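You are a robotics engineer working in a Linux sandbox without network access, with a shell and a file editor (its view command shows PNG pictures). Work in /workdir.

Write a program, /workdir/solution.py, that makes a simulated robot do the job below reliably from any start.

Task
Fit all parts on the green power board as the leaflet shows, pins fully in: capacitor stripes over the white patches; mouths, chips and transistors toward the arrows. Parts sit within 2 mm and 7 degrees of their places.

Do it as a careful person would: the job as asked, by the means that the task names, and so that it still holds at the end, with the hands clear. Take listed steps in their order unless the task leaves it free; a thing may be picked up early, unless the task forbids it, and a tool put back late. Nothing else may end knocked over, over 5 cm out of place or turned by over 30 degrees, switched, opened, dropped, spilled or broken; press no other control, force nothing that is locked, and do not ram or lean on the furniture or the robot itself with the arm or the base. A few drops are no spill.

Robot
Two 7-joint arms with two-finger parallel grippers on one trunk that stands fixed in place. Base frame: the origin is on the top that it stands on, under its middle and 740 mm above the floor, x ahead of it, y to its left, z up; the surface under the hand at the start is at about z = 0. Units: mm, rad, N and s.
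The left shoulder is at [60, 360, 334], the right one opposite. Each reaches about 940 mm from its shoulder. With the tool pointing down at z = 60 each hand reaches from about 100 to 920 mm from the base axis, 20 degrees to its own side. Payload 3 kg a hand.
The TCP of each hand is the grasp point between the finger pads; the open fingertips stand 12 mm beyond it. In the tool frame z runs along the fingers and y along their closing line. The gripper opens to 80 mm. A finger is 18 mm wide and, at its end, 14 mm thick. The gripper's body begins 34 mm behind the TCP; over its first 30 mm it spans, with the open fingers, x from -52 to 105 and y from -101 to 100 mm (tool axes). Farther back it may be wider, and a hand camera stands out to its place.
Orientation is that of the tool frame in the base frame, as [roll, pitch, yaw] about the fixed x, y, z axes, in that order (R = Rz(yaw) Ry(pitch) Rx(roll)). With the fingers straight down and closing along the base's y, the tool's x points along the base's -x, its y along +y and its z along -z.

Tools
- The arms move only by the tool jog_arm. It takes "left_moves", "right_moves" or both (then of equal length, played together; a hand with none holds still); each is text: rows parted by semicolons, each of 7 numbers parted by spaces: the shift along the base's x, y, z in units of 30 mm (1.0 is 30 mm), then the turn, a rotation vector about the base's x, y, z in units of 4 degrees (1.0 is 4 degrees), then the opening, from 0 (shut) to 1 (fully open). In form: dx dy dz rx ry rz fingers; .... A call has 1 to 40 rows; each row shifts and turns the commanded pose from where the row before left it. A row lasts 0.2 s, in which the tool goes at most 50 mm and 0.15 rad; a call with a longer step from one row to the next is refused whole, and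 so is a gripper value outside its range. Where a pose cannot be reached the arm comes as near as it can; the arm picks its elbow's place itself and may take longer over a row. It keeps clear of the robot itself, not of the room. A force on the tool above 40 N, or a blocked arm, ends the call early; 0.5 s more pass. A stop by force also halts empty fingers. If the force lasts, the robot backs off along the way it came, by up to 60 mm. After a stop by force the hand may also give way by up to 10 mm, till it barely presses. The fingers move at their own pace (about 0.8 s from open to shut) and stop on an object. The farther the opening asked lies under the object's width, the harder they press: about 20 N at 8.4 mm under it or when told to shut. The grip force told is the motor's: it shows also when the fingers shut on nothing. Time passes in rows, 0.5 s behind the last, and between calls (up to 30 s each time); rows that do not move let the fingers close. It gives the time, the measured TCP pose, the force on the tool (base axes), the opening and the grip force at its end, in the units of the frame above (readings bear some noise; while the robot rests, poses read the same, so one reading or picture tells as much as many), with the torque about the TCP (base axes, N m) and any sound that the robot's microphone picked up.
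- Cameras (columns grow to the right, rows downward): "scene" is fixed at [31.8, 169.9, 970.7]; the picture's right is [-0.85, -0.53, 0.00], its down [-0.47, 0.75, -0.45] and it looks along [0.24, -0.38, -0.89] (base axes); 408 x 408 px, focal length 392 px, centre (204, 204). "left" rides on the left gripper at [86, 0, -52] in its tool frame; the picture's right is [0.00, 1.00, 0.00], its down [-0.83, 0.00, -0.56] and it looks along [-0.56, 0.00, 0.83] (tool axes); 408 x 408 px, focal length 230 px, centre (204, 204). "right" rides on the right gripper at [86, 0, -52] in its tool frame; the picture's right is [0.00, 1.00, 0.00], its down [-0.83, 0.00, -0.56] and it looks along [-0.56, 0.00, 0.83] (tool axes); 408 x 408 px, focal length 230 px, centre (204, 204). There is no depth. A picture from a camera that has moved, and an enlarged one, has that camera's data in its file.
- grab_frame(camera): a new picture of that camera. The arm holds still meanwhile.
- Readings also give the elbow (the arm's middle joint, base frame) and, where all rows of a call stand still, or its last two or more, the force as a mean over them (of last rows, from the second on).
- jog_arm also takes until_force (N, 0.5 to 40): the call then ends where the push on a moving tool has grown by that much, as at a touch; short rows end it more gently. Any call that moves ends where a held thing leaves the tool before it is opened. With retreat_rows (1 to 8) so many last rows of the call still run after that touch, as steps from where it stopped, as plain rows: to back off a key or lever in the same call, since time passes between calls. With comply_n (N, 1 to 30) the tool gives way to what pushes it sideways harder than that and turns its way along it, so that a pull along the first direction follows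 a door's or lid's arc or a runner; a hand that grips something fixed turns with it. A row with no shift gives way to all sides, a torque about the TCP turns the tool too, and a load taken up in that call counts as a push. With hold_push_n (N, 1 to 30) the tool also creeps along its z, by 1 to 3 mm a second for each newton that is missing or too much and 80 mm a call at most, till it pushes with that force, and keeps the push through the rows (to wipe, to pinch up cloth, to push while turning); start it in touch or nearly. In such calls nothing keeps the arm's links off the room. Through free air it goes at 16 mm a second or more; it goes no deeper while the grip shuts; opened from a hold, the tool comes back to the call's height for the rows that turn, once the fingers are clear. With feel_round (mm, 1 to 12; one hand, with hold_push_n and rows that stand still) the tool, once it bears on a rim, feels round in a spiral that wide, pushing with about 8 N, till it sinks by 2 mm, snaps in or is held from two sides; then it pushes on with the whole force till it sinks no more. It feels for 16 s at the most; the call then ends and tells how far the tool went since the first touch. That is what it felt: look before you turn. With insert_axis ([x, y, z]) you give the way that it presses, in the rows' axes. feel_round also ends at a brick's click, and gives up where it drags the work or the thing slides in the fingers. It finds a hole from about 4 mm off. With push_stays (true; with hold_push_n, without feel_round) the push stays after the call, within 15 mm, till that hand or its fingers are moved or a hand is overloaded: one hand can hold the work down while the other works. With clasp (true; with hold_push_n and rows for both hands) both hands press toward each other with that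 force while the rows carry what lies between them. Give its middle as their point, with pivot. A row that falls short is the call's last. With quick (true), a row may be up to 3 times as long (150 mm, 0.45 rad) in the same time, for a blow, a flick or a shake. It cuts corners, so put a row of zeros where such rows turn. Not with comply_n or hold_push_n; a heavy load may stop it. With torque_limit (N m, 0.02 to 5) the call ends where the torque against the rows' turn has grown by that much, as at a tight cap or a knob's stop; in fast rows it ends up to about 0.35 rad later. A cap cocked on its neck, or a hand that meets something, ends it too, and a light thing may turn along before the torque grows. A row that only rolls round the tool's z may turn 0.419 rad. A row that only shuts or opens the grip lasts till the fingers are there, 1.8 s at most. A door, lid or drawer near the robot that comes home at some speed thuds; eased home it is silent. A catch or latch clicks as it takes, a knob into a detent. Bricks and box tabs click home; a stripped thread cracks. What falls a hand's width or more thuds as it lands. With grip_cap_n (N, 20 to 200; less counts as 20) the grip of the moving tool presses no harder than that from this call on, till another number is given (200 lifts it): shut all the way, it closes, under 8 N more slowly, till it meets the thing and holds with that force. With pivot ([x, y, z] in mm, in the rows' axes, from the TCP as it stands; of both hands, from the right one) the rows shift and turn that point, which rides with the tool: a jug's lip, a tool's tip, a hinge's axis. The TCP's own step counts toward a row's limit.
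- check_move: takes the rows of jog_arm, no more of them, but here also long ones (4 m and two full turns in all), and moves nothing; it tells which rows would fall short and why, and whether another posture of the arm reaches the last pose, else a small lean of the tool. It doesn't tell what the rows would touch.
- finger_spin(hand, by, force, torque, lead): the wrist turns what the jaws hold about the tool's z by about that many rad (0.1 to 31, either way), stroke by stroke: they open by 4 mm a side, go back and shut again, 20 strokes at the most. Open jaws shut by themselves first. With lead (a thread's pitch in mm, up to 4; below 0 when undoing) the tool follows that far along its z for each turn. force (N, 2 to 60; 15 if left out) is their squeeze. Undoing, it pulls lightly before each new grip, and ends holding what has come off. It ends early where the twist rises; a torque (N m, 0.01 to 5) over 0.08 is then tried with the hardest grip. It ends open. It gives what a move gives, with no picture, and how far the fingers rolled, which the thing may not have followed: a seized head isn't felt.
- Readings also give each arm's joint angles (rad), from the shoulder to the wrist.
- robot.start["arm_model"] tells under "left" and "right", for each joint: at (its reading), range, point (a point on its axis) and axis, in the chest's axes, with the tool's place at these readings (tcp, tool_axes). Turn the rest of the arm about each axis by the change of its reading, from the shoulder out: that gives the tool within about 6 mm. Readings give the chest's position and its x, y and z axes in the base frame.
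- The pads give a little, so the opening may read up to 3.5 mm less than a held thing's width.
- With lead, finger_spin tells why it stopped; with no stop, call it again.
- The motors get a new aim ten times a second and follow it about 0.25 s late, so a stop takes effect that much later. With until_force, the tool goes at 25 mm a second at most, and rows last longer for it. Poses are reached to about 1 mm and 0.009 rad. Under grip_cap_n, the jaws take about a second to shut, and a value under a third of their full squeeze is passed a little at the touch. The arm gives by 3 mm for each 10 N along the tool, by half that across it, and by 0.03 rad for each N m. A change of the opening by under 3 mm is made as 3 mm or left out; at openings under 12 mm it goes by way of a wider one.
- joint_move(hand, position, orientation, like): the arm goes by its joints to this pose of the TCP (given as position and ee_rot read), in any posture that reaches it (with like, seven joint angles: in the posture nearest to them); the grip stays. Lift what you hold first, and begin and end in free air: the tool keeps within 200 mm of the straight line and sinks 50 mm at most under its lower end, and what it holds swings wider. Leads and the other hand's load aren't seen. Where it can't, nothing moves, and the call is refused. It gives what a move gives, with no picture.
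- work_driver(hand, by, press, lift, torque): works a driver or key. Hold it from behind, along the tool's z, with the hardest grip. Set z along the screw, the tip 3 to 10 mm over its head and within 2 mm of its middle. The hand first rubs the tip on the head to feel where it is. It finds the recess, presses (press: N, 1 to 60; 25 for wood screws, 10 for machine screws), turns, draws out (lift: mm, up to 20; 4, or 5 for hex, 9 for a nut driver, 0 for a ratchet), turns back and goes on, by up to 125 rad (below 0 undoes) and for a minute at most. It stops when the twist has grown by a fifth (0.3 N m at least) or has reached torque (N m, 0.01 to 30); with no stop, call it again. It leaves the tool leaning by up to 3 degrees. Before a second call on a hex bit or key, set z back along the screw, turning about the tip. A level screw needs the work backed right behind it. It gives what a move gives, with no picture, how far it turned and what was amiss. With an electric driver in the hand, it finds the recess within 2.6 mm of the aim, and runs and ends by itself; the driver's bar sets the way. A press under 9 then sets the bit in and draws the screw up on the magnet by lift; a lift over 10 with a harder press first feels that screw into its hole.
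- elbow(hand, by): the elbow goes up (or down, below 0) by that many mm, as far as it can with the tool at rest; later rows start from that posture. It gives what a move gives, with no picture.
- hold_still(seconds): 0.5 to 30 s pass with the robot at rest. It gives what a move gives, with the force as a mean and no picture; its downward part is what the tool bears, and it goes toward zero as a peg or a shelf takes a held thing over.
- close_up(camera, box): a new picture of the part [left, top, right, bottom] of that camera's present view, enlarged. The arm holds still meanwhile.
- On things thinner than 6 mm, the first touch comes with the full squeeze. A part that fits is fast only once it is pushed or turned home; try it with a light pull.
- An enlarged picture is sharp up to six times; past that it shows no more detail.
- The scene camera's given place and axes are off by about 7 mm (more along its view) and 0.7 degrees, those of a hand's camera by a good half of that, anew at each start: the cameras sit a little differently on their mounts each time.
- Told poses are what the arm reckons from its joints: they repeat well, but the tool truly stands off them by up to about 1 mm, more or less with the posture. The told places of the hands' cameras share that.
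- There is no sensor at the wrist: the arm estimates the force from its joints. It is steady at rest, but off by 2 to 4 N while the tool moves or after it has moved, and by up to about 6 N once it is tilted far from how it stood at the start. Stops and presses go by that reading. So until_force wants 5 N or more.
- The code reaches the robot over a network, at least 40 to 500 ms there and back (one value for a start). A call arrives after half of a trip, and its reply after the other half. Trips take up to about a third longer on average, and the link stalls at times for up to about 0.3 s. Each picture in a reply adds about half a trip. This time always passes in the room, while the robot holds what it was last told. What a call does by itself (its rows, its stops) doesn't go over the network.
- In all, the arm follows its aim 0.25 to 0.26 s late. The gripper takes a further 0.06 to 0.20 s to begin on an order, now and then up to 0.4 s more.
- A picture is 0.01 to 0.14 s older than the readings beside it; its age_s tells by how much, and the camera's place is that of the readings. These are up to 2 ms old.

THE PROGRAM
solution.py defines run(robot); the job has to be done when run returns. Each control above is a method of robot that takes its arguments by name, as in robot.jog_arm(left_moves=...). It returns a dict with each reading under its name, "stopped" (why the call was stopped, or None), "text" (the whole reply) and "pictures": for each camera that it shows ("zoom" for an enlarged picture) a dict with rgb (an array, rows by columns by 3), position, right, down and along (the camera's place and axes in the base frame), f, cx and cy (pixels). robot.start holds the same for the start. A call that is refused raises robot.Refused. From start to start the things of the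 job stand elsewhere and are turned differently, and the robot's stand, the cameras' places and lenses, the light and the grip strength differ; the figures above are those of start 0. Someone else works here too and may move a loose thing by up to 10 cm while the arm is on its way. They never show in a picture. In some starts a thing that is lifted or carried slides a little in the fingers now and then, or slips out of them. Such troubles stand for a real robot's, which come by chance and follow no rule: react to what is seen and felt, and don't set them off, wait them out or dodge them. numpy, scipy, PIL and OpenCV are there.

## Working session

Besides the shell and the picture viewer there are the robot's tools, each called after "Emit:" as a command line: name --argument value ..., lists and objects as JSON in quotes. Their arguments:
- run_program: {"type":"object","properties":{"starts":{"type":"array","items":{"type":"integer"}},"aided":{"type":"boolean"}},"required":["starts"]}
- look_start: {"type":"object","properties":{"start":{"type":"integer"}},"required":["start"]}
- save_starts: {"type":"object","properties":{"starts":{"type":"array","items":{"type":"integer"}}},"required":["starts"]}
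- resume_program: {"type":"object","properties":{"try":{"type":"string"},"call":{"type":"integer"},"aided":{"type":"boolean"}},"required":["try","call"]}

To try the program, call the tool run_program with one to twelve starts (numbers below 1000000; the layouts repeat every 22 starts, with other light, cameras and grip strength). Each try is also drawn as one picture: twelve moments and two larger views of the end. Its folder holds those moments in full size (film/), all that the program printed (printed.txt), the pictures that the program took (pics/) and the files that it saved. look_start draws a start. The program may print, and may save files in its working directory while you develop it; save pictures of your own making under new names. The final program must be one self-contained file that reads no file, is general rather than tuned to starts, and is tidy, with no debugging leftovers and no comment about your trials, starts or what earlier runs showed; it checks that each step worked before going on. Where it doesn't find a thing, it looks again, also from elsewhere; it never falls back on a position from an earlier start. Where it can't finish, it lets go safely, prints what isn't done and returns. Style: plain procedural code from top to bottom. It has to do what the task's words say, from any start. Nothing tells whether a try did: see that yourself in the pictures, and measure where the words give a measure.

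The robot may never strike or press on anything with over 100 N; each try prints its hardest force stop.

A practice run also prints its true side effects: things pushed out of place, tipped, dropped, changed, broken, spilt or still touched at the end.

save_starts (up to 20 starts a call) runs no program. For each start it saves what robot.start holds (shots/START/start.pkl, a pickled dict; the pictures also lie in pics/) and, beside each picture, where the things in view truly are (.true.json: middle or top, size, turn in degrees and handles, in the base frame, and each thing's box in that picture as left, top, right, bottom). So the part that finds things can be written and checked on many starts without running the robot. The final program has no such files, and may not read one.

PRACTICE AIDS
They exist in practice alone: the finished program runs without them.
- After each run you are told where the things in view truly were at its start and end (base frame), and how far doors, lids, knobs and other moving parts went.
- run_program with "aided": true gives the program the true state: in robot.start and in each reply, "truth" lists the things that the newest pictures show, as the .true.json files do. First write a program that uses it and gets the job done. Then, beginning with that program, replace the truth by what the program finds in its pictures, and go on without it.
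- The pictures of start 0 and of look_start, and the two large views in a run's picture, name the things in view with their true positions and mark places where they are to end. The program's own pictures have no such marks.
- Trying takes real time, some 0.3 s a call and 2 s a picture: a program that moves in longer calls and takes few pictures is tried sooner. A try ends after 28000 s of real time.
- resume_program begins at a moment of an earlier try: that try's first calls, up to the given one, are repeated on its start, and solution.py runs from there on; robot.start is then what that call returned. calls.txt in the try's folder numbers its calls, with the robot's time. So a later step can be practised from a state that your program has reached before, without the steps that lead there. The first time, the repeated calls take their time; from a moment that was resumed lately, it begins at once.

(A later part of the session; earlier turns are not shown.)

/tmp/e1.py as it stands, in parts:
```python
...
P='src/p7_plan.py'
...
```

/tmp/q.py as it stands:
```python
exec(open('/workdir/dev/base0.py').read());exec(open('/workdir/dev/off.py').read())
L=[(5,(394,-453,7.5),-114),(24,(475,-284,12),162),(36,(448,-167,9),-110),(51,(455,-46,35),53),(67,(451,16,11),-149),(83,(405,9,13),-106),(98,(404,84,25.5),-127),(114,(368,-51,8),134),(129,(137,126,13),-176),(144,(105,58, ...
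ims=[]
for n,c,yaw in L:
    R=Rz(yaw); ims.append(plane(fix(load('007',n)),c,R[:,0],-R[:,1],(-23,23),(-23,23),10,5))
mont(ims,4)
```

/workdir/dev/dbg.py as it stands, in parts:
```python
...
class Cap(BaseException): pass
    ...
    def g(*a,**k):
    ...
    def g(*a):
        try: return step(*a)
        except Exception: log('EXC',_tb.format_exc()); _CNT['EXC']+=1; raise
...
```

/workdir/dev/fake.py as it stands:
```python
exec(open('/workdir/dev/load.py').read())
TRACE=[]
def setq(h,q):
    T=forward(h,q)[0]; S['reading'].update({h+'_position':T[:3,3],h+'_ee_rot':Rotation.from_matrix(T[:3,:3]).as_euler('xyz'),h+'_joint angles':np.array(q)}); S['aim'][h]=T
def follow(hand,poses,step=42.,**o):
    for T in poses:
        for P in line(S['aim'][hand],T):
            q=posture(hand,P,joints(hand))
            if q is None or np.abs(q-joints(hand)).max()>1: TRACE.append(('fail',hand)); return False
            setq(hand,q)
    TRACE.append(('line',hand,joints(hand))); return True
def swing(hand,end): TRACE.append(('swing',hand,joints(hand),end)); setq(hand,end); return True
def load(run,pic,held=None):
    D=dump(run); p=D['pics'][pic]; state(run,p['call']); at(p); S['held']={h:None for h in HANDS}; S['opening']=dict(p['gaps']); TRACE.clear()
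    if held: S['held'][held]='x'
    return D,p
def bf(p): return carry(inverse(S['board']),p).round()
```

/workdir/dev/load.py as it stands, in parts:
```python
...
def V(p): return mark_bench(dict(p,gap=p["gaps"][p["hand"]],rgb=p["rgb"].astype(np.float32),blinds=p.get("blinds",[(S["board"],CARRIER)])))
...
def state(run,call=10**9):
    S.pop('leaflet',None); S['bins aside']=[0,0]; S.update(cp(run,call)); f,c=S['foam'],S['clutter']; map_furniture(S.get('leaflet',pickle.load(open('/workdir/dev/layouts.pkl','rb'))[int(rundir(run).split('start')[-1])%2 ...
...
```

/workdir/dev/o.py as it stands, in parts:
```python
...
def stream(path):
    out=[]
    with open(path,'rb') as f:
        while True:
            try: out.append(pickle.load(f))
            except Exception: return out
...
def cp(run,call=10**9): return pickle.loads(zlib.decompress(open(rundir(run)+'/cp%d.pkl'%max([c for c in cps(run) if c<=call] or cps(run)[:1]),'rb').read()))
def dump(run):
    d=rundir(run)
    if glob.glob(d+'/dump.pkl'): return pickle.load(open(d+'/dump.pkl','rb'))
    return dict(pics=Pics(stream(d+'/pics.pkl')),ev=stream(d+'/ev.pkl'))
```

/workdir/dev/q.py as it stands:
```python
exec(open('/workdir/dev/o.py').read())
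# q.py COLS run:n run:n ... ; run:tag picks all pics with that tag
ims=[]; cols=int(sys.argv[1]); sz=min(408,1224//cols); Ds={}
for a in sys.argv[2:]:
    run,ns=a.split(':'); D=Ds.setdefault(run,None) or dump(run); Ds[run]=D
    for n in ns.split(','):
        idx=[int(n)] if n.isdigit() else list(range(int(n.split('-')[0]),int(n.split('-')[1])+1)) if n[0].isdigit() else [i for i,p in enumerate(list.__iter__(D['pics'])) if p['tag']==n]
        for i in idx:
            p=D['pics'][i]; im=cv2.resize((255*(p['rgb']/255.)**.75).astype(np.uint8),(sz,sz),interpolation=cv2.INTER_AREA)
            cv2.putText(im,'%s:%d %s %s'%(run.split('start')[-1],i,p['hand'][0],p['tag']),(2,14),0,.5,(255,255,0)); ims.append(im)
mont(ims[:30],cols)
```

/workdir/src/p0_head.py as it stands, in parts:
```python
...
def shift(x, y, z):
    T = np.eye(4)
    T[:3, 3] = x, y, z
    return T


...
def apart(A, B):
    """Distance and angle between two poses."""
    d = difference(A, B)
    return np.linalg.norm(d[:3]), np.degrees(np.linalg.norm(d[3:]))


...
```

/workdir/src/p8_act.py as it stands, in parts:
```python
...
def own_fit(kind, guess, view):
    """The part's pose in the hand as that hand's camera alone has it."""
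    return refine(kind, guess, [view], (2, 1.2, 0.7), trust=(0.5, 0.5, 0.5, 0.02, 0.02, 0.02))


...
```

View /workdir/v/a.png

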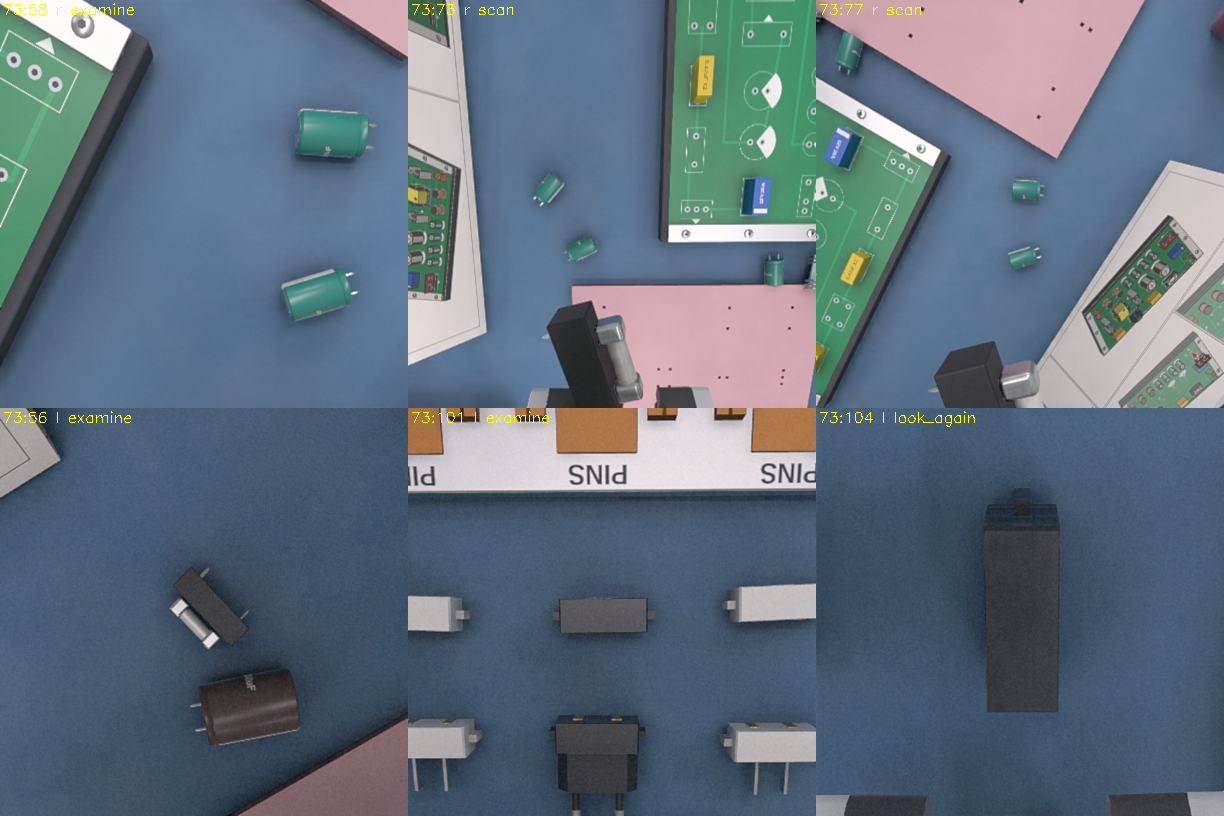

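```bash
cd /workdir && cat dev/o.py | head -40; cat dev/t16.py; cat dev/t14.py; ls shots | head -30 | tr '\n' ' '; grep -n -E "FURNITURE|^BIN|NEXT_LEAF|MAP_|^MAST|^LEAFLET" src/p1_data.py src/p0_head.py
```

```text
import pickle,sys,glob,zlib,numpy as np,cv2
np.set_printoptions(precision=2,suppress=True,linewidth=170)
def show(im,n='a'): cv2.imwrite(f'/workdir/v/{n}.png',np.clip(im,0,255).astype(np.uint8)[...,::-1] if im.ndim==3 else np.clip(im,0,255).astype(np.uint8))
def mont(ims,cols,n='a'):
    ims=list(ims)
    while len(ims)%cols: ims.append(ims[0]*0)
    show(np.vstack([np.hstack(ims[i:i+cols]) for i in range(0,len(ims),cols)]),n)
def stream(path):
    out=[]
    with open(path,'rb') as f:
        while True:
            try: out.append(pickle.load(f))
            except Exception: return out
class Pics(list):
    def __getitem__(s,i):
        p=list.__getitem__(s,i); return dict(p,rgb=cv2.imdecode(p['rgb'],1))
def rundir(run): return glob.glob(f'/workdir/runs/{run}')[0] if glob.glob(f'/workdir/runs/{run}') else glob.glob(f'/workdir/runs/{run}*')[0]
def cps(run): return sorted(int(f.split('/cp')[-1][:-4]) for f in glob.glob(rundir(run)+'/cp*.pkl'))
def cp(run,call=10**9): return pickle.loads(zlib.decompress(open(rundir(run)+'/cp%d.pkl'%max([c for c in cps(run) if c<=call] or cps(run)[:1]),'rb').read()))
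def dump(run):
    d=rundir(run)
    if glob.glob(d+'/dump.pkl'): return pickle.load(open(d+'/dump.pkl','rb'))
    return dict(pics=Pics(stream(d+'/pics.pkl')),ev=stream(d+'/ev.pkl'))
exec(open('/workdir/dev/fake.py').read())
cv2.setNumThreads(1)
def hv(D,v): return dict(V(D['pics'][v['n']]),**{k:v[k] for k in('camera','blinds','slack','up')})
if __name__=='__main__' and ':' in sys.argv[1]:
  ims=[]
  for a in sys.argv[1:]:
    run,call=a.split(':'); D=dump(run); state(run,int(call)); E=[e for e in D['ev'] if e[0]=='own_fit' and e[4]>=int(call)][:2]
    for e in E:
        v=hv(D,e[1][2]); ims.append(overlay(e[2],v,300,26))
  mont(ims,4)
exec(open('/workdir/dev/fake.py').read())
cv2.setNumThreads(1)
def say(g): return g and '%s %s%s c%.1f'%(g['hand'][0],g['use'],'R'*bool(g.get('rough')),g['cost'])
for a in sys.argv[1:]:
    run,call=a.split(':'); run=run if '_' in run else sorted(glob.glob('/workdir/runs/*_start'+run))[-1].split('/')[-1]; call=int(call); D=dump(run)
    e=min([e for e in D['ev'] if e[0]=='examine' and e[2]],key=lambda e:abs(e[4]-call)); state(run,e[3]); p=D['pics'][e[7]-1]; at(p); fit=e[2][0][0]; kind,pose=fit['kind'],fit['pose']; S['held']={h:None for h in HANDS}; S['opening']={h:40 for h in HANDS}
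    S['seen']=[f for f in S['seen'] if not lies_near(f,middle_of(fit),12)]; note_bench(V(p),fit); map_heights(); S['setbacks']=[]
    out=[]
    for step in range(4):
        t=time.process_time(); g=choose_grip(kind,pose,[],[]); m=middle_of(dict(kind=kind,pose=pose)); s='%s (%.0fs)'%(say(g),time.process_time()-t)
        if g and g['use']=='shove':
            T=pose@g['pose']; s+=' top'*g['on_top']+' tip%s'%(T[:2,3].round())+' way%s op%d lean%.0f foot%.0f'%(g['way'][:2].round(),g['opening'],angle(T[:3,2],[0,0,-1]),foot_room(T)); pose=shift(*g['way'])@pose
        out.append(s)
        if not g or g['use']!='shove': break
    print(a,kind,middle_of(fit).round(),' -> '.join(out),flush=True)
0 1 10 11 12 13 14 15 16 17 18 19 2 20 21 3 4 5 6 7 8 9 src/p1_data.py:39:FURNITURE = [
src/p1_data.py:43:BINS = [(-407, 330, 2, 100), (423, 330, -2, 75)]  # x, y, turn, and the room that each has to its outer side
src/p1_data.py:44:BIN = [(-74, 74, -118, 118, 129), (-55, 55, -118, 104, 75)]  # its walls, and its low front and inside
src/p1_data.py:45:LEAFLET = (210, 265, 60)  # half its width, its height, and the angle at which it leans back from its lower edge
src/p1_data.py:46:NEXT_LEAFLET = (shift(-818, 250, 0), 30)  # that of the next workplace: its pose, and by how much that may be off
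src/p1_data.py:47:MAP_CORNER = np.array([-900, -560])
src/p1_data.py:48:MAP_SIZE = (1600, 1120)
src/p1_data.py:49:MAST = (-60, 0, 68)  # x, y and radius, in the base frame
```

```bash
cd /workdir && python3 dev/l.py 033_start68:11:0:14 033_start68:16:0:12 033_start72:16:0:45 033_start86:16:0:12 | cut -c1-3500
```

```text
## 033_start68:11:0:14 174
762 ===== 11 small capacitor | 764 EX <84 51 8 t90 s156 c0.89 e0.45 p0.94> p161 | 764 G {l move w16+10 c5.9 z0 sl90 cl-0} | 769 LA None p162 | 769 make_room (84 51 8) None | 773 EX <84 52 8 t90 s151 c0.88 e0.41 p0.94> p163 | 773 G {l move w16+10 c5.9 z0 sl90 cl-0} | 777 LA None p164 | 777 make_room (84 52 8) None | 781 EX <84 52 8 t90 s154 c0.89 e0.42 p0.95> p165 | 781 G {l move w16+10 c6.0 z0 sl90 cl-0} | 785 LA None p166 | 785 make_room (84 52 8) None | 789 EX <84 52 8 t90 s156 c0.90 e0.44 p0.96> p167
## 033_start68:16:0:12 232
1067 ===== 16 large capacitor | 1071 EX <451 456 12 t91 s153 c0.69 e0.37 p00> None p231 | 1073 EX <253 313 12 t96 s175 c0.60 e0.41 p00> None p232 | 1076 EX <514 233 12 t90 s260 c0.85 e0.38 p0.74> p233 cpu9 | 1076 G {r moveR w29+10 c2.4 z16 sl105 cl22} | 1083 LA None p234 | 1085 EX <439 305 12 t91 s197 c0.69 e0.34 p0.15> None p235 | 1085 move_away <439 305 12 t91 s197 c0.69 e0.34 p0.15> F p235 | 1085 make_room (514 233 12) None p235 | 1087 EX <300 319 13 t86 s179 c0.64 e0.26 p00> None p236 | 1089 EX <513 232 12 t90 s264 c0.87 e0.42 p0.86> p237 | 1089 G {r moveR w29+10 c2.4 z16 sl105 cl31}
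## 033_start72:16:0:45 55
1164 ===== 16 large capacitor | 1167 EX <566 -337 34 t89 s39 c0.39 e0.29 p00> None p224 cpu10 | 1170 EX <68 -288 12 t90 s15 c0.85 e06 p00> None p225 cpu9 | 1172 EX <392 291 23 t4 s105 c0.61 e08 p00> None p226 | 1174 EX <435 205 12 t88 s78 c0.32 e0.18 p0.25> None p227 cpu9 | 1176 EX <455 297 12 t90 s106 c0.56 e06 p00> None p228 cpu9 | 1178 EX <310 206 23 t7 s54 c0.40 e0.13 p00> None p229 cpu9 | 1180 EX <413 209 13 t91 s32 c0.19 e09 p09> None p230 | 1182 EX <238 296 23 t0 s34 c0.33 e02 p00> None p231 cpu8 | 1185 EX <59 -454 34 t90 s14 c0.66 e0.30 p00> None p232 cpu10 | 1187 EX <-0 -484 12 t91 s44 c0.41 e0.19 p00> None p233 cpu10 | 1189 EX <361 -413 23 t3 s69 c0.47 e09 p00> None p234 cpu8 | 1191 EX <173 -172 23 t5 s56 c0.41 e0.10 p00> None p235 | 1193 EX <37 17 12 t90 s31 c0.25 e06 p00> None p236 cpu9 | 1195 EX <21 -45 23 t1 s9 c0.17 e04 p00> None p237 cpu9 | 1213 survey None p239 | 1216 EX <546 -57 12 t91 s267 c0.97 e0.28 p00> None p247 | 1218 EX <560 -13 34 t100 s78 c0.62 e0.20 p00> None p248 cpu8 | 1221 EX <-35 -552 12 t90 s65 c0.58 e0.15 p00> None p249 cpu8 | 1224 EX <169 -178 12 t90 s69 c0.89 e0.49 p00> None p250 | 1226 EX <305 210 18 t175 s80 c0.42 e0.13 p0.12> None p251 | 1228 EX <439 205 23 t8 s57 c0.42 e0.13 p00> None p252 | 1230 EX <422 212 13 t90 s41 c0.19 e0.16 p02> None p253 cpu9 | 1232 EX <291 207 18 t179 s32 c0.20 e04 p0.43> None p254 | 1235 EX <55 -445 12 t90 s14 c0.66 e0.31 p00> None p255 cpu9 | 1240 EX <447 217 18 t180 s6 c0.50 e0.36 p00> None p256 cpu8 | 1243 EX <66 -287 12 t90 s23 c0.89 e07 p00> None p257 cpu9 | 1245 EX <31 15 12 t90 s27 c0.85 e02 p00> None p258 cpu8 | 1247 EX <357 -416 20 t92 s64 c0.27 e0.17 p00> None p259 | 1249 EX <25 -42 23 t1 s16 c0.21 e04 p00> None p260 cpu8 | 1253 EX <298 -371 34 t90 s37 c0.44 e0.30 p00>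 None p262 | 1276 survey None p263 | 1279 EX <414 545 12 t92 s24 c0.62 e0.53 p00> None p272 | 1282 EX <543 -58 12 t90 s259 c0.94 e0.41 p01> p273 | 1282 G {l move w25+10 c4.5 z30 sl75 cl-15} | 1286 LA <539 -58 14 t80 s519 c0.87 e0.41 p0.37> p274 | 1286 G {r HO w25+10 c3.2 z16 sl100 cl-15} | 1294 LA <539 -59 15 t76 s565 c0.90 e0.43 p0.73> p275 | 1294 G {r move w25+6 c5.2 z18 sl90 cl-0} | 1298 TH T g34.4/23.5 N43 | 1306 PD | 1309 EX <438 -101 12 t90 s297 c0.93 e0.53 p0.87> p276 | 1309 G {r HO w25+10 c1.2 z-1 sl100 cl-0} | 1313 LA <438 -101 13 t88 s566 c0.90 e0.51 p0.76> p277 | 1313 G {r HO w25+10 c1.4 z0 sl90 cl-0}
## 033_start86:16:0:12 78
1013 ===== 16 large capacitor | 1016 EX <58 266 34 t90 s17 c0.70 e0.27 p00> None p218 | 1018 EX <334 -172 34 t90 s45 c0.50 e0.33 p00> None p219 | 1020 EX <253 412 12 t96 s106 c0.39 e0.31 p00> None p220 | 1024 EX <422 489 12 t91 s182 c0.82 e03 p00> None p221 | 1026 EX <423 563 12 t88 s173 c0.76 e03 p00> None p222 | 1028 EX <293 408 12 t93 s113 c0.41 e0.19 p0.23> None p223 | 1030 EX <308 408 23 t5 s63 c0.55 e0.12 p00> None p224 | 1032 EX <439 406 12 t92 s99 c0.41 e0.16 p0.25> None p225 | 1034 EX <417 409 13 t89 s37 c0.19 e07 p0.32> None p226 cpu8 | 1036 EX <317 481 12 t90 s19 c0.74 e0.19 p00> None p227 | 1039 EX <510 -40 12 t93 s78 c0.57 e0.23 p00> None p228
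```

```bash
cd /workdir && python3 dev/l.py 033_start86:16:28:14 | cut -c1-1200; cat > dev/t20.py <<'E'
import json,glob,numpy as np
NM={'blue relay','yellow film capacitor','large transformer','red control card','fuse holder','orange terminal','green terminal','drum inductor','small capacitor','large capacitor','ring choke','heat sink'}
for s in range(22):
    th={}
    for f in glob.glob(f'shots/{s}/pics/*.true.json'):
        d=json.load(open(f)); d=d if isinstance(d,list) else d.get('things',d)
        for x in d:
            if 'centre' in x: th[(x['name'],tuple(np.round(x['centre'])))]=x
    b=[x for x in th.values() if 'green' in x['name'] and 'board' in x['name']]
    if not b: print(s,'noboard',{x['name'] for x in th.values()}); continue
    c=np.array(b[0]['centre']); P=np.array([x['centre'] for x in th.values() if x['name'] in NM])-c
    print(s,len(P),'bx',round(-P[:,1].max()),round(-P[:,1].min()),'by',round(P[:,0].min()),round(P[:,0].max()),end=' | ')
E
python3 dev/t20.py; sed -n 39,42p src/p1_data.py; cat > dev/t21.py <<'E'
exec(open('/workdir/dev/fake.py').read())
cv2.setNumThreads(1)
def hv(D,v): return dict(V(D['pics'][v['n']]),**{k:v[k] for k in('camera','blinds','slack','up')})
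for run in sys.argv[1:]:
    D=dump(run); state(run,10**9); E=D['ev']
    for i,e in enumerate(E):
        if e[0]=='has_slipped' and E[i-1][0]=='own_fit' and e[7]>e[6]:
            grip,kind=e[1][0],e[1][1]; v=hv(D,E[i-1][1][2]); P=grip['seen']['pose']
            fs=[own_fit(kind,shift(0,0,dz)@P,v) for dz in (0,3,6,9,-3)]
            b=max(fs,key=lambda f:f['score']); m=apart(P,b['pose'])[0]
            nxt=[x for x in E[i+1:i+6] if x[0]=='peck']; 
            if m>1.2 or e[2] or (e[1][2]<2 and nxt and not nxt[0][2]):
                print(run[-2:],e[4],kind[:6],'pre' if e[1][2]<2 else 'post',e[2],'peck',nxt[0][2] if nxt and e[1][2]<2 else '-','seen%.0f'%grip['seen']['score'],' '.join('%.0f/%.1f'%(f['score'],(f['pose']-P)[2,3]) for f in fs),flush=True)
E
(OMP_NUM_THREADS=1 python3 dev/t21.py 033_start69 033_start71 033_start72 033_start79 033_start86 > /tmp/a.txt 2>&1 &  OMP_NUM_THREADS=1 python3 dev/t21.py 033_start81 033_start87 033_start68 033_start73 033_start82 > /tmp/b.txt 2>&1; wait); cat /tmp/a.txt /tmp/b.txt
```

```text
## 033_start86:16:28:14 78
1101 EX <440 1 18 t1 s187 c0.95 e0.49 p00> p249 | 1101 G {l seat w25+10 c0.1 z15 sl0 cl-45} | 1106 LA <440 0 17 t0 s392 c0.69 e0.52 p00> p250 | 1106 G {l seat w25+10 c0.1 z15 sl0 cl-45} | 1109 TH T g24.3/35.2 N31 | 1121 MH [251 252 253] {l seat w25+10 c0.1 z10 sl1 cl-47} | 1121 seatable None | 1130 PD | 1133 EX <440 -1 18 t0 s180 c0.95 e0.45 p00> p254 | 1133 G {l seat w25+10 c0.1 z15 sl0 cl-45} | 1136 LA <441 0 17 t1 s339 c0.58 e0.50 p00> p255 | 1136 G {l seat w25+10 c0.1 z15 sl0 cl-45} | 1139 TH T g24.0/60.2 N31 | 1151 MH [256 257 258] {l seat w25+10 c0.1 z5 sl18 cl-37}
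0 noboard {'blue relay', 'fuse holder', 'small capacitor', 'ring choke', 'large transformer', 'large capacitor', 'yellow film capacitor', 'green terminal', 'drum inductor', 'orange terminal'}
1 noboard {'blue relay', 'red control card', 'fuse holder', 'small capacitor', 'ring choke', 'large capacitor', 'heat sink', 'yellow film capacitor', 'green terminal', 'drum inductor', 'orange terminal'}
2 noboard {'blue relay', 'red control card', 'fuse holder', 'small capacitor', 'ring choke', 'large transformer', 'large capacitor', 'yellow film capacitor', 'green terminal', 'drum inductor', 'orange terminal'}
3 noboard {'blue relay', 'red control card', 'fuse holder', 'small capacitor', 'ring choke', 'large transformer', 'large capacitor', 'yellow film capacitor', 'green terminal', 'drum inductor', 'orange terminal'}
4 noboard {'blue relay', 'red control card', 'fuse holder', 'small capacitor', 'ring choke', 'large transformer', 'large capacitor', 'yellow film capacitor', 'green terminal', 'drum inductor', 'orange terminal'}
5 noboard {'blue relay', 'red control card', 'fuse holder', 'small capacitor', 'ring choke', 'large transformer', 'large capacitor', 'yellow film capacitor', 'green terminal', 'drum inductor', 'orange terminal'}
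6 noboard {'blue relay', 'red control card', 'fuse holder', 'small capacitor', 'ring choke', 'large transformer', 'large capacitor', 'yellow film capacitor', 'green terminal', 'drum inductor', 'orange terminal'}
7 noboard {'red control card', 'fuse holder', 'small capacitor', 'ring choke', 'large capacitor', 'heat sink', 'yellow film capacitor', 'green terminal', 'drum inductor', 'orange terminal'}
8 noboard {'blue relay', 'red control card', 'fuse holder', 'small capacitor', 'ring choke', 'large transformer', 'large capacitor', 'yellow film capacitor', 'green terminal', 'drum inductor', 'orange terminal'}
9 noboard {'blue relay', 'red control card', 'fuse holder', 'small capacitor', 'ring choke', 'large capacitor', 'heat sink', 'yellow film capacitor', 'drum inductor', 'orange terminal'}
10 noboard {'blue relay', 'fuse holder', 'small capacitor', 'ring choke', 'large transformer', 'large capacitor', 'yellow film capacitor', 'green terminal', 'drum inductor', 'orange terminal'}
11 noboard {'blue relay', 'red control card', 'fuse holder', 'small capacitor', 'ring choke', 'large capacitor', 'yellow film capacitor', 'green terminal', 'drum inductor', 'orange terminal'}
12 noboard {'blue relay', 'red control card', 'fuse holder', 'small capacitor', 'ring choke', 'large transformer', 'large capacitor', 'yellow film capacitor', 'green terminal', 'drum inductor', 'orange terminal'}
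13 noboard {'blue relay', 'red control card', 'fuse holder', 'small capacitor', 'ring choke', 'large transformer', 'large capacitor', 'yellow film capacitor', 'green terminal', 'drum inductor', 'orange terminal'}
14 noboard {'blue relay', 'fuse holder', 'small capacitor', 'ring choke', 'large transformer', 'large capacitor', 'yellow film capacitor', 'green terminal', 'drum inductor', 'orange terminal'}
15 noboard {'blue relay', 'red control card', 'fuse holder', 'small capacitor', 'ring choke', 'large transformer', 'large capacitor', 'yellow film capacitor', 'green terminal', 'drum inductor', 'orange terminal'}
16 noboard {'blue relay', 'red control card', 'fuse holder', 'small capacitor', 'ring choke', 'large transformer', 'large capacitor', 'yellow film capacitor', 'green terminal', 'drum inductor', 'orange terminal'}
17 noboard {'blue relay', 'red control card', 'fuse holder', 'small capacitor', 'large transformer', 'large capacitor', 'heat sink', 'yellow film capacitor', 'green terminal', 'drum inductor', 'orange terminal'}
18 noboard {'blue relay', 'red control card', 'fuse holder', 'small capacitor', 'ring choke', 'large transformer', 'large capacitor', 'yellow film capacitor', 'green terminal', 'drum inductor', 'orange terminal'}
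19 noboard {'blue relay', 'red control card', 'fuse holder', 'small capacitor', 'ring choke', 'large transformer', 'large capacitor', 'heat sink', 'yellow film capacitor', 'green terminal', 'drum inductor'}
20 noboard {'blue relay', 'red control card', 'fuse holder', 'small capacitor', 'ring choke', 'large transformer', 'large capacitor', 'yellow film capacitor', 'green terminal', 'drum inductor', 'orange terminal'}
21 noboard {'blue relay', 'red control card', 'fuse holder', 'small capacitor', 'ring choke', 'large transformer', 'large capacitor', 'yellow film capacitor', 'green terminal', 'drum inductor', 'orange terminal'}
FURNITURE = [
    (-140, 140, -75, 75, 25), (-121, 121, -75, 75, BOARD_TOP),  # the board's carrier
    (585, 700, -560, 560, 2000), (-900, 700, 452, 560, 2000),  # walls
]
69 348 film c pre False peck False seen111 67/-0.0 96/3.2 95/4.9 69/9.0 49/-3.0
69 769 green  pre True peck - seen255 186/1.6 182/2.9 55/5.9 47/8.6 17/-2.7
69 787 green  pre False peck True seen268 167/-0.0 44/3.0 42/5.7 -5/8.7 167/-1.3
69 1107 small  pre False peck True seen126 119/0.1 124/1.3 29/6.1 17/9.0 91/-1.5
69 1302 small  pre True peck - seen46 68/1.2 91/2.8 18/5.8 1/9.0 10/-3.0
69 1319 small  pre False peck True seen70 91/0.4 100/2.0 21/5.9 3/8.9 29/-2.8
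69 1327 small  post False peck - seen70 86/0.5 93/2.0 21/6.0 7/9.0 25/-3.0
69 1625 ring c pre False peck True seen62 39/0.7 68/2.3 33/5.5 1/9.1 9/-2.3
69 1633 ring c post False peck - seen62 35/0.5 54/2.3 28/5.6 2/9.1 10/-2.4
71 160 film c pre False peck False seen112 91/0.7 96/2.3 73/6.0 67/9.0 59/-2.9
71 284 film c pre False peck False seen107 71/0.0 89/2.8 70/5.9 65/9.0 53/-2.9
71 394 film c pre False peck False seen105 82/0.2 84/2.5 67/6.0 61/9.0 59/-2.8
71 901 orange pre False peck True seen82 129/-0.3 62/3.2 42/5.9 24/8.9 130/-1.2
71 908 orange post False peck - seen82 128/-0.3 75/3.1 62/5.8 52/9.0 129/-1.3
71 1108 drum i pre False peck False seen160 163/0.1 153/1.2 7/6.0 -27/8.9 147/-1.3
71 1294 small  pre False peck False seen139 102/0.3 102/1.4 11/6.0 -12/9.1 25/-2.9
71 1391 small  pre False peck False seen124 120/0.4 130/1.8 21/5.9 -3/8.9 48/-2.8
71 1492 small  pre False peck True seen124 145/0.1 146/1.2 29/5.9 3/8.9 114/-1.5
71 1864 small  pre False peck True seen95 121/0.2 121/1.2 31/6.0 0/9.0 73/-1.6
71 1869 small  post False peck - seen95 76/0.2 76/1.3 1/5.9 -16/9.3 26/-2.9
71 1933 contro pre False peck False seen62 65/-0.0 45/3.0 39/6.0 33/9.0 53/-3.0
72 75 relay pre False peck True seen93 94/0.2 104/1.6 45/5.2 21/8.4 40/-2.8
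72 81 relay post False peck - seen93 11/0.3 20/1.6 -16/5.2 -24/8.4 -36/-2.9
72 149 film c pre False peck False seen107 74/-0.0 102/2.8 80/5.9 71/9.0 59/-2.9
72 410 fuse h pre False peck True seen80 74/0.8 81/2.1 39/5.6 15/9.0 31/-3.0
72 418 fuse h post False peck - seen80 36/0.9 39/2.1 7/5.6 -6/9.0 10/-3.3
72 565 green  pre False peck True seen271 155/-0.0 29/3.9 27/5.5 -10/8.8 157/-1.2
72 570 green  post False peck - seen271 229/-0.0 212/1.0 40/5.4 16/9.0 230/-1.2
72 701 drum i pre False peck True seen133 146/0.1 146/1.2 13/6.1 -17/9.0 132/-1.4
72 805 small  pre False peck True seen123 144/0.2 148/1.2 42/6.1 31/8.8 110/-1.6
72 863 small  pre False peck True seen115 124/0.2 130/1.2 29/6.1 19/8.8 94/-1.4
72 910 small  pre False peck True seen129 115/0.8 133/2.2 48/6.0 26/9.0 35/-3.0
72 917 small  post False peck - seen129 113/0.8 119/2.2 53/6.0 34/9.0 34/-2.9
79 259 film c pre False peck True seen100 99/0.1 100/1.7 69/6.0 61/9.0 70/-2.9
79 702 small  pre False peck True seen125 116/0.0 124/1.2 37/5.9 24/9.0 97/-1.4
79 838 small  pre False peck True seen119 114/0.1 117/1.2 40/6.0 34/9.0 85/-1.5
86 262 orange pre False peck True seen150 102/0.0 102/1.3 -11/6.0 -16/8.9 96/-1.3
86 402 drum i pre False peck True seen139 153/0.3 154/1.4 17/5.9 -20/9.0 135/-1.5
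86 596 small  pre False peck True seen151 173/0.1 174/1.1 75/6.0 58/8.9 140/-1.5
86 743 small  pre False peck True seen118 118/0.8 125/2.1 36/5.9 11/9.1 30/-2.9
86 766 small  post False peck - seen118 103/0.7 105/2.1 33/6.0 13/9.0 28/-2.9
81 78 relay post False peck - seen178 -13/0.3 -7/1.5 -30/5.5 -26/8.8 -42/-3.1
81 214 film c pre False peck False seen116 88/0.0 115/3.2 96/5.3 74/8.9 77/-2.7
81 645 drum i pre True peck - seen137 131/1.3 145/2.8 47/5.7 9/9.1 5/-2.7
81 774 small  pre False peck True seen103 139/0.2 142/1.2 33/6.0 22/8.8 62/-2.4
81 819 small  pre False peck True seen137 101/0.1 103/1.1 18/6.1 11/8.9 75/-1.4
81 877 small  pre False peck True seen65 128/0.4 130/1.4 34/6.1 24/8.8 46/-3.0
81 1254 large  pre False peck False seen293 242/0.1 230/0.8 62/5.5 7/9.1 217/-0.7
87 207 film c pre False peck False seen115 72/0.1 99/3.1 75/6.1 64/9.1 51/-3.0
87 533 drum i pre True peck - seen140 134/1.1 145/2.4 34/5.7 -2/9.0 12/-2.5
87 688 small  pre True peck - seen124 135/1.1 154/2.6 81/6.1 65/9.0 71/-2.7
87 704 small  pre False peck True seen125 151/0.1 162/1.3 70/6.0 57/9.0 81/-2.9
87 773 small  pre False peck True seen98 118/0.2 129/1.3 32/6.1 22/8.8 49/-3.0
87 780 small  post False peck - seen98 113/0.2 118/1.3 39/6.1 32/8.8 48/-3.0
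87 955 small  pre False peck True seen100 132/0.2 134/1.0 35/6.1 23/8.9 71/-2.2
68 80 relay pre False peck True seen131 127/0.1 109/1.8 50/6.0 38/9.0 129/-1.9
68 188 film c pre False peck True seen163 150/0.2 153/1.8 86/6.1 65/8.9 98/-3.0
68 623 small  pre False peck True seen131 140/0.2 142/1.1 50/6.0 37/8.9 66/-2.8
68 689 small  pre False peck True seen137 138/0.2 139/1.2 35/6.2 25/9.0 108/-1.5
73 69 relay pre False peck True seen187 71/0.3 74/1.4 15/5.9 -15/9.3 31/-3.1
73 76 relay post False peck - seen187 -25/0.5 -18/1.4 -48/5.9 -65/9.1 -51/-3.0
73 870 small  pre False peck True seen126 122/0.1 126/1.2 34/5.9 20/8.8 95/-1.5
73 933 small  pre False peck True seen127 113/0.2 115/1.1 19/6.1 14/8.8 84/-1.4
73 1147 contro post False peck - seen58 41/-0.1 42/3.0 37/6.0 36/9.0 34/-3.0
82 300 fuse h pre False peck True seen84 49/0.7 54/2.4 14/5.8 -11/9.0 18/-3.2
82 335 fuse h post False peck - seen84 38/0.6 46/2.4 14/5.8 -7/9.0 21/-3.1
82 561 small  pre False peck True seen153 169/0.1 176/1.1 72/5.9 56/8.8 113/-1.9
82 983 ring c pre False peck False seen157 68/0.4 81/2.5 30/5.8 -10/8.8 1/-2.6
82 1140 ring c post False peck - seen154 56/0.1 64/1.8 -18/6.2 -41/8.9 4/-2.6
```

```bash
cd /workdir && grep -n "choose_grip -> None" runs/033_start71/log.txt | head -3; OMP_NUM_THREADS=1 python3 dev/q.py 3 033_start72:247,273 033_start68:162,234 033_start71:$(grep -B1 "choose_grip -> None" runs/033_start71/log.txt | grep -o "pic[0-9]*" | head -1 | tr -d pic)
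```

```text
481:1215 1788  choose_grip -> None   
484:1217 1794  choose_grip -> None   
488:1219 1800  choose_grip -> None   
```

View /workdir/v/a.png

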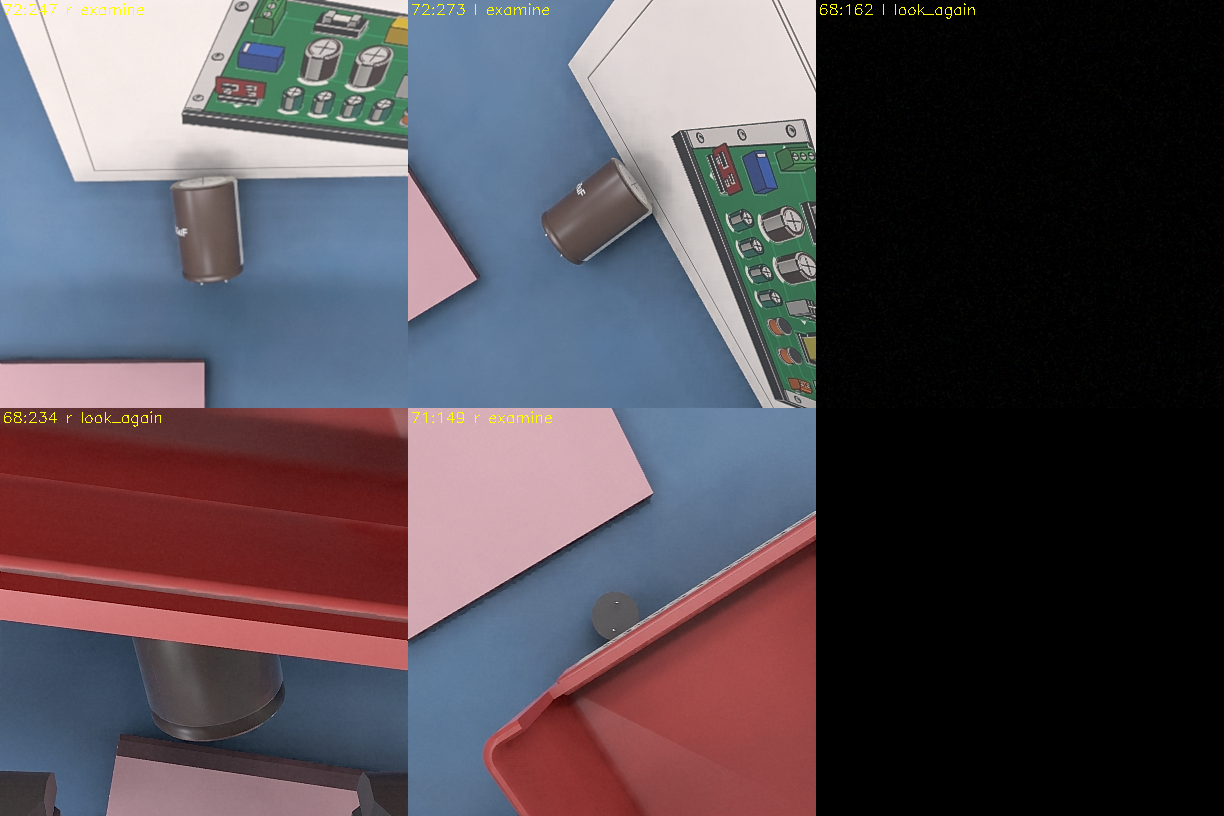

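```bash
cd /workdir && cat > dev/t22.py <<'E'
exec(open('/workdir/dev/o.py').read())
import os,collections
good=[];bad=[];xs=[]
for d in sorted(glob.glob('/workdir/runs/0[23]*')):
    if not os.path.exists(d+'/ev.pkl') or not glob.glob(d+'/cp*.pkl') or d.split('/')[-1]<'024': continue
    B=np.linalg.inv(cp(d.split('/')[-1])['board'])
    for e in stream(d+'/ev.pkl'):
        if e[0]=='examine':
            c=e[1][0]; q=c['colours']+2*c['edges']
            if c['score']==500: continue
            if e[2]:
                p=(B@e[2][0][0]['pose'])[:2,3]; xs.append((round(p[0]),round(p[1]),c['kind'][:6],d[-6:]))
                good.append((round(q,2),c['kind'][:7],round(c['score']),round(np.linalg.norm((c['pose']-e[2][0][0]['pose'])[:2,3]))))
            else: bad.append(q)
print(len(good),len(bad)); print(sorted(good)[:25]); 
for t in (.7,.8,.9,1,1.1,1.2): print(t,sum(g[0]<t for g in good),sum(b<t for b in bad))
print(sorted(set(xs))[:12]); print(sorted(set(xs))[-4:])
E
OMP_NUM_THREADS=1 python3 dev/t22.py | sed 's/np.float64//g'; cat dev/sub.py
```

```text
945 580
[(0, 'drum in', 1, 1), (0, 'fuse ho', 1, 0), (0, 'fuse ho', 1, 1), (0, 'green t', 1, 0), (0, 'green t', 1, 0), (0, 'large c', 1, 1), (0, 'orange ', 1, 0), (0, 'relay', 1, 0), (0, 'relay', 1, 1), (0, 'ring ch', 1, 1), (0, 'ring ch', 1, 2), (0, 'small c', 1, 0), (0, 'small c', 1, 2), (0, 'transfo', 1, 1), (0, 'transfo', 1, 11), ((0.3), 'large c', 4, 25), ((0.3), 'large c', 5, 24), ((0.36), 'ring ch', -9, 1), ((0.37), 'large c', 6, 7), ((0.38), 'large c', 52, 3), ((0.42), 'large c', 32, 52), ((0.47), 'large c', 43, 57), ((0.48), 'heat si', 47, 22), ((0.49), 'large c', 54, 52), ((0.51), 'fuse ho', 30, 21)]
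0.7 44 262
0.8 58 316
0.9 80 352
1 119 386
1.1 164 421
1.2 219 447
[(-783, 105, 'fuse h', 'tart73'), (-586, 141, 'large ', 'tart21'), (-540, 135, 'heat s', 'tart24'), (-531, 88, 'heat s', 'tart22'), (-521, 148, 'fuse h', 'tart31'), (-517, 116, 'large ', 'tart56'), (-517, 137, 'large ', 'tart48'), (-510, 17, 'small ', 'tart71'), (-474, 34, 'small ', 'tart87'), (-473, 37, 'small ', 'tart21'), (-466, 75, 'large ', 'tart44'), (-465, -130, 'small ', 'tart71')]
[(474, 16, 'fuse h', 'tart24'), (475, -82, 'fuse h', 'tart14'), (475, -23, 'drum i', 'tart45'), (475, -22, 'drum i', 'tart23')]
def sub(path, *pairs):
    s=open('/workdir/'+path).read()
    for a,b in pairs:
        assert s.count(a)==1,(path,a,s.count(a))
        s=s.replace(a,b)
    open('/workdir/'+path,'w').write(s)
def redef(path,name,text):
    import re
    s=open('/workdir/'+path).read(); i=s.index('def %s('%name); m=re.search(r'\n\n\n|\n*\Z',s[i:]); 
    t=text.strip('\n'); j=i+m.start()
    open('/workdir/'+path,'w').write(s[:i]+t+s[j:] if t else (s[:i]+s[j:].lstrip('\n')).rstrip('\n')+'\n')
```

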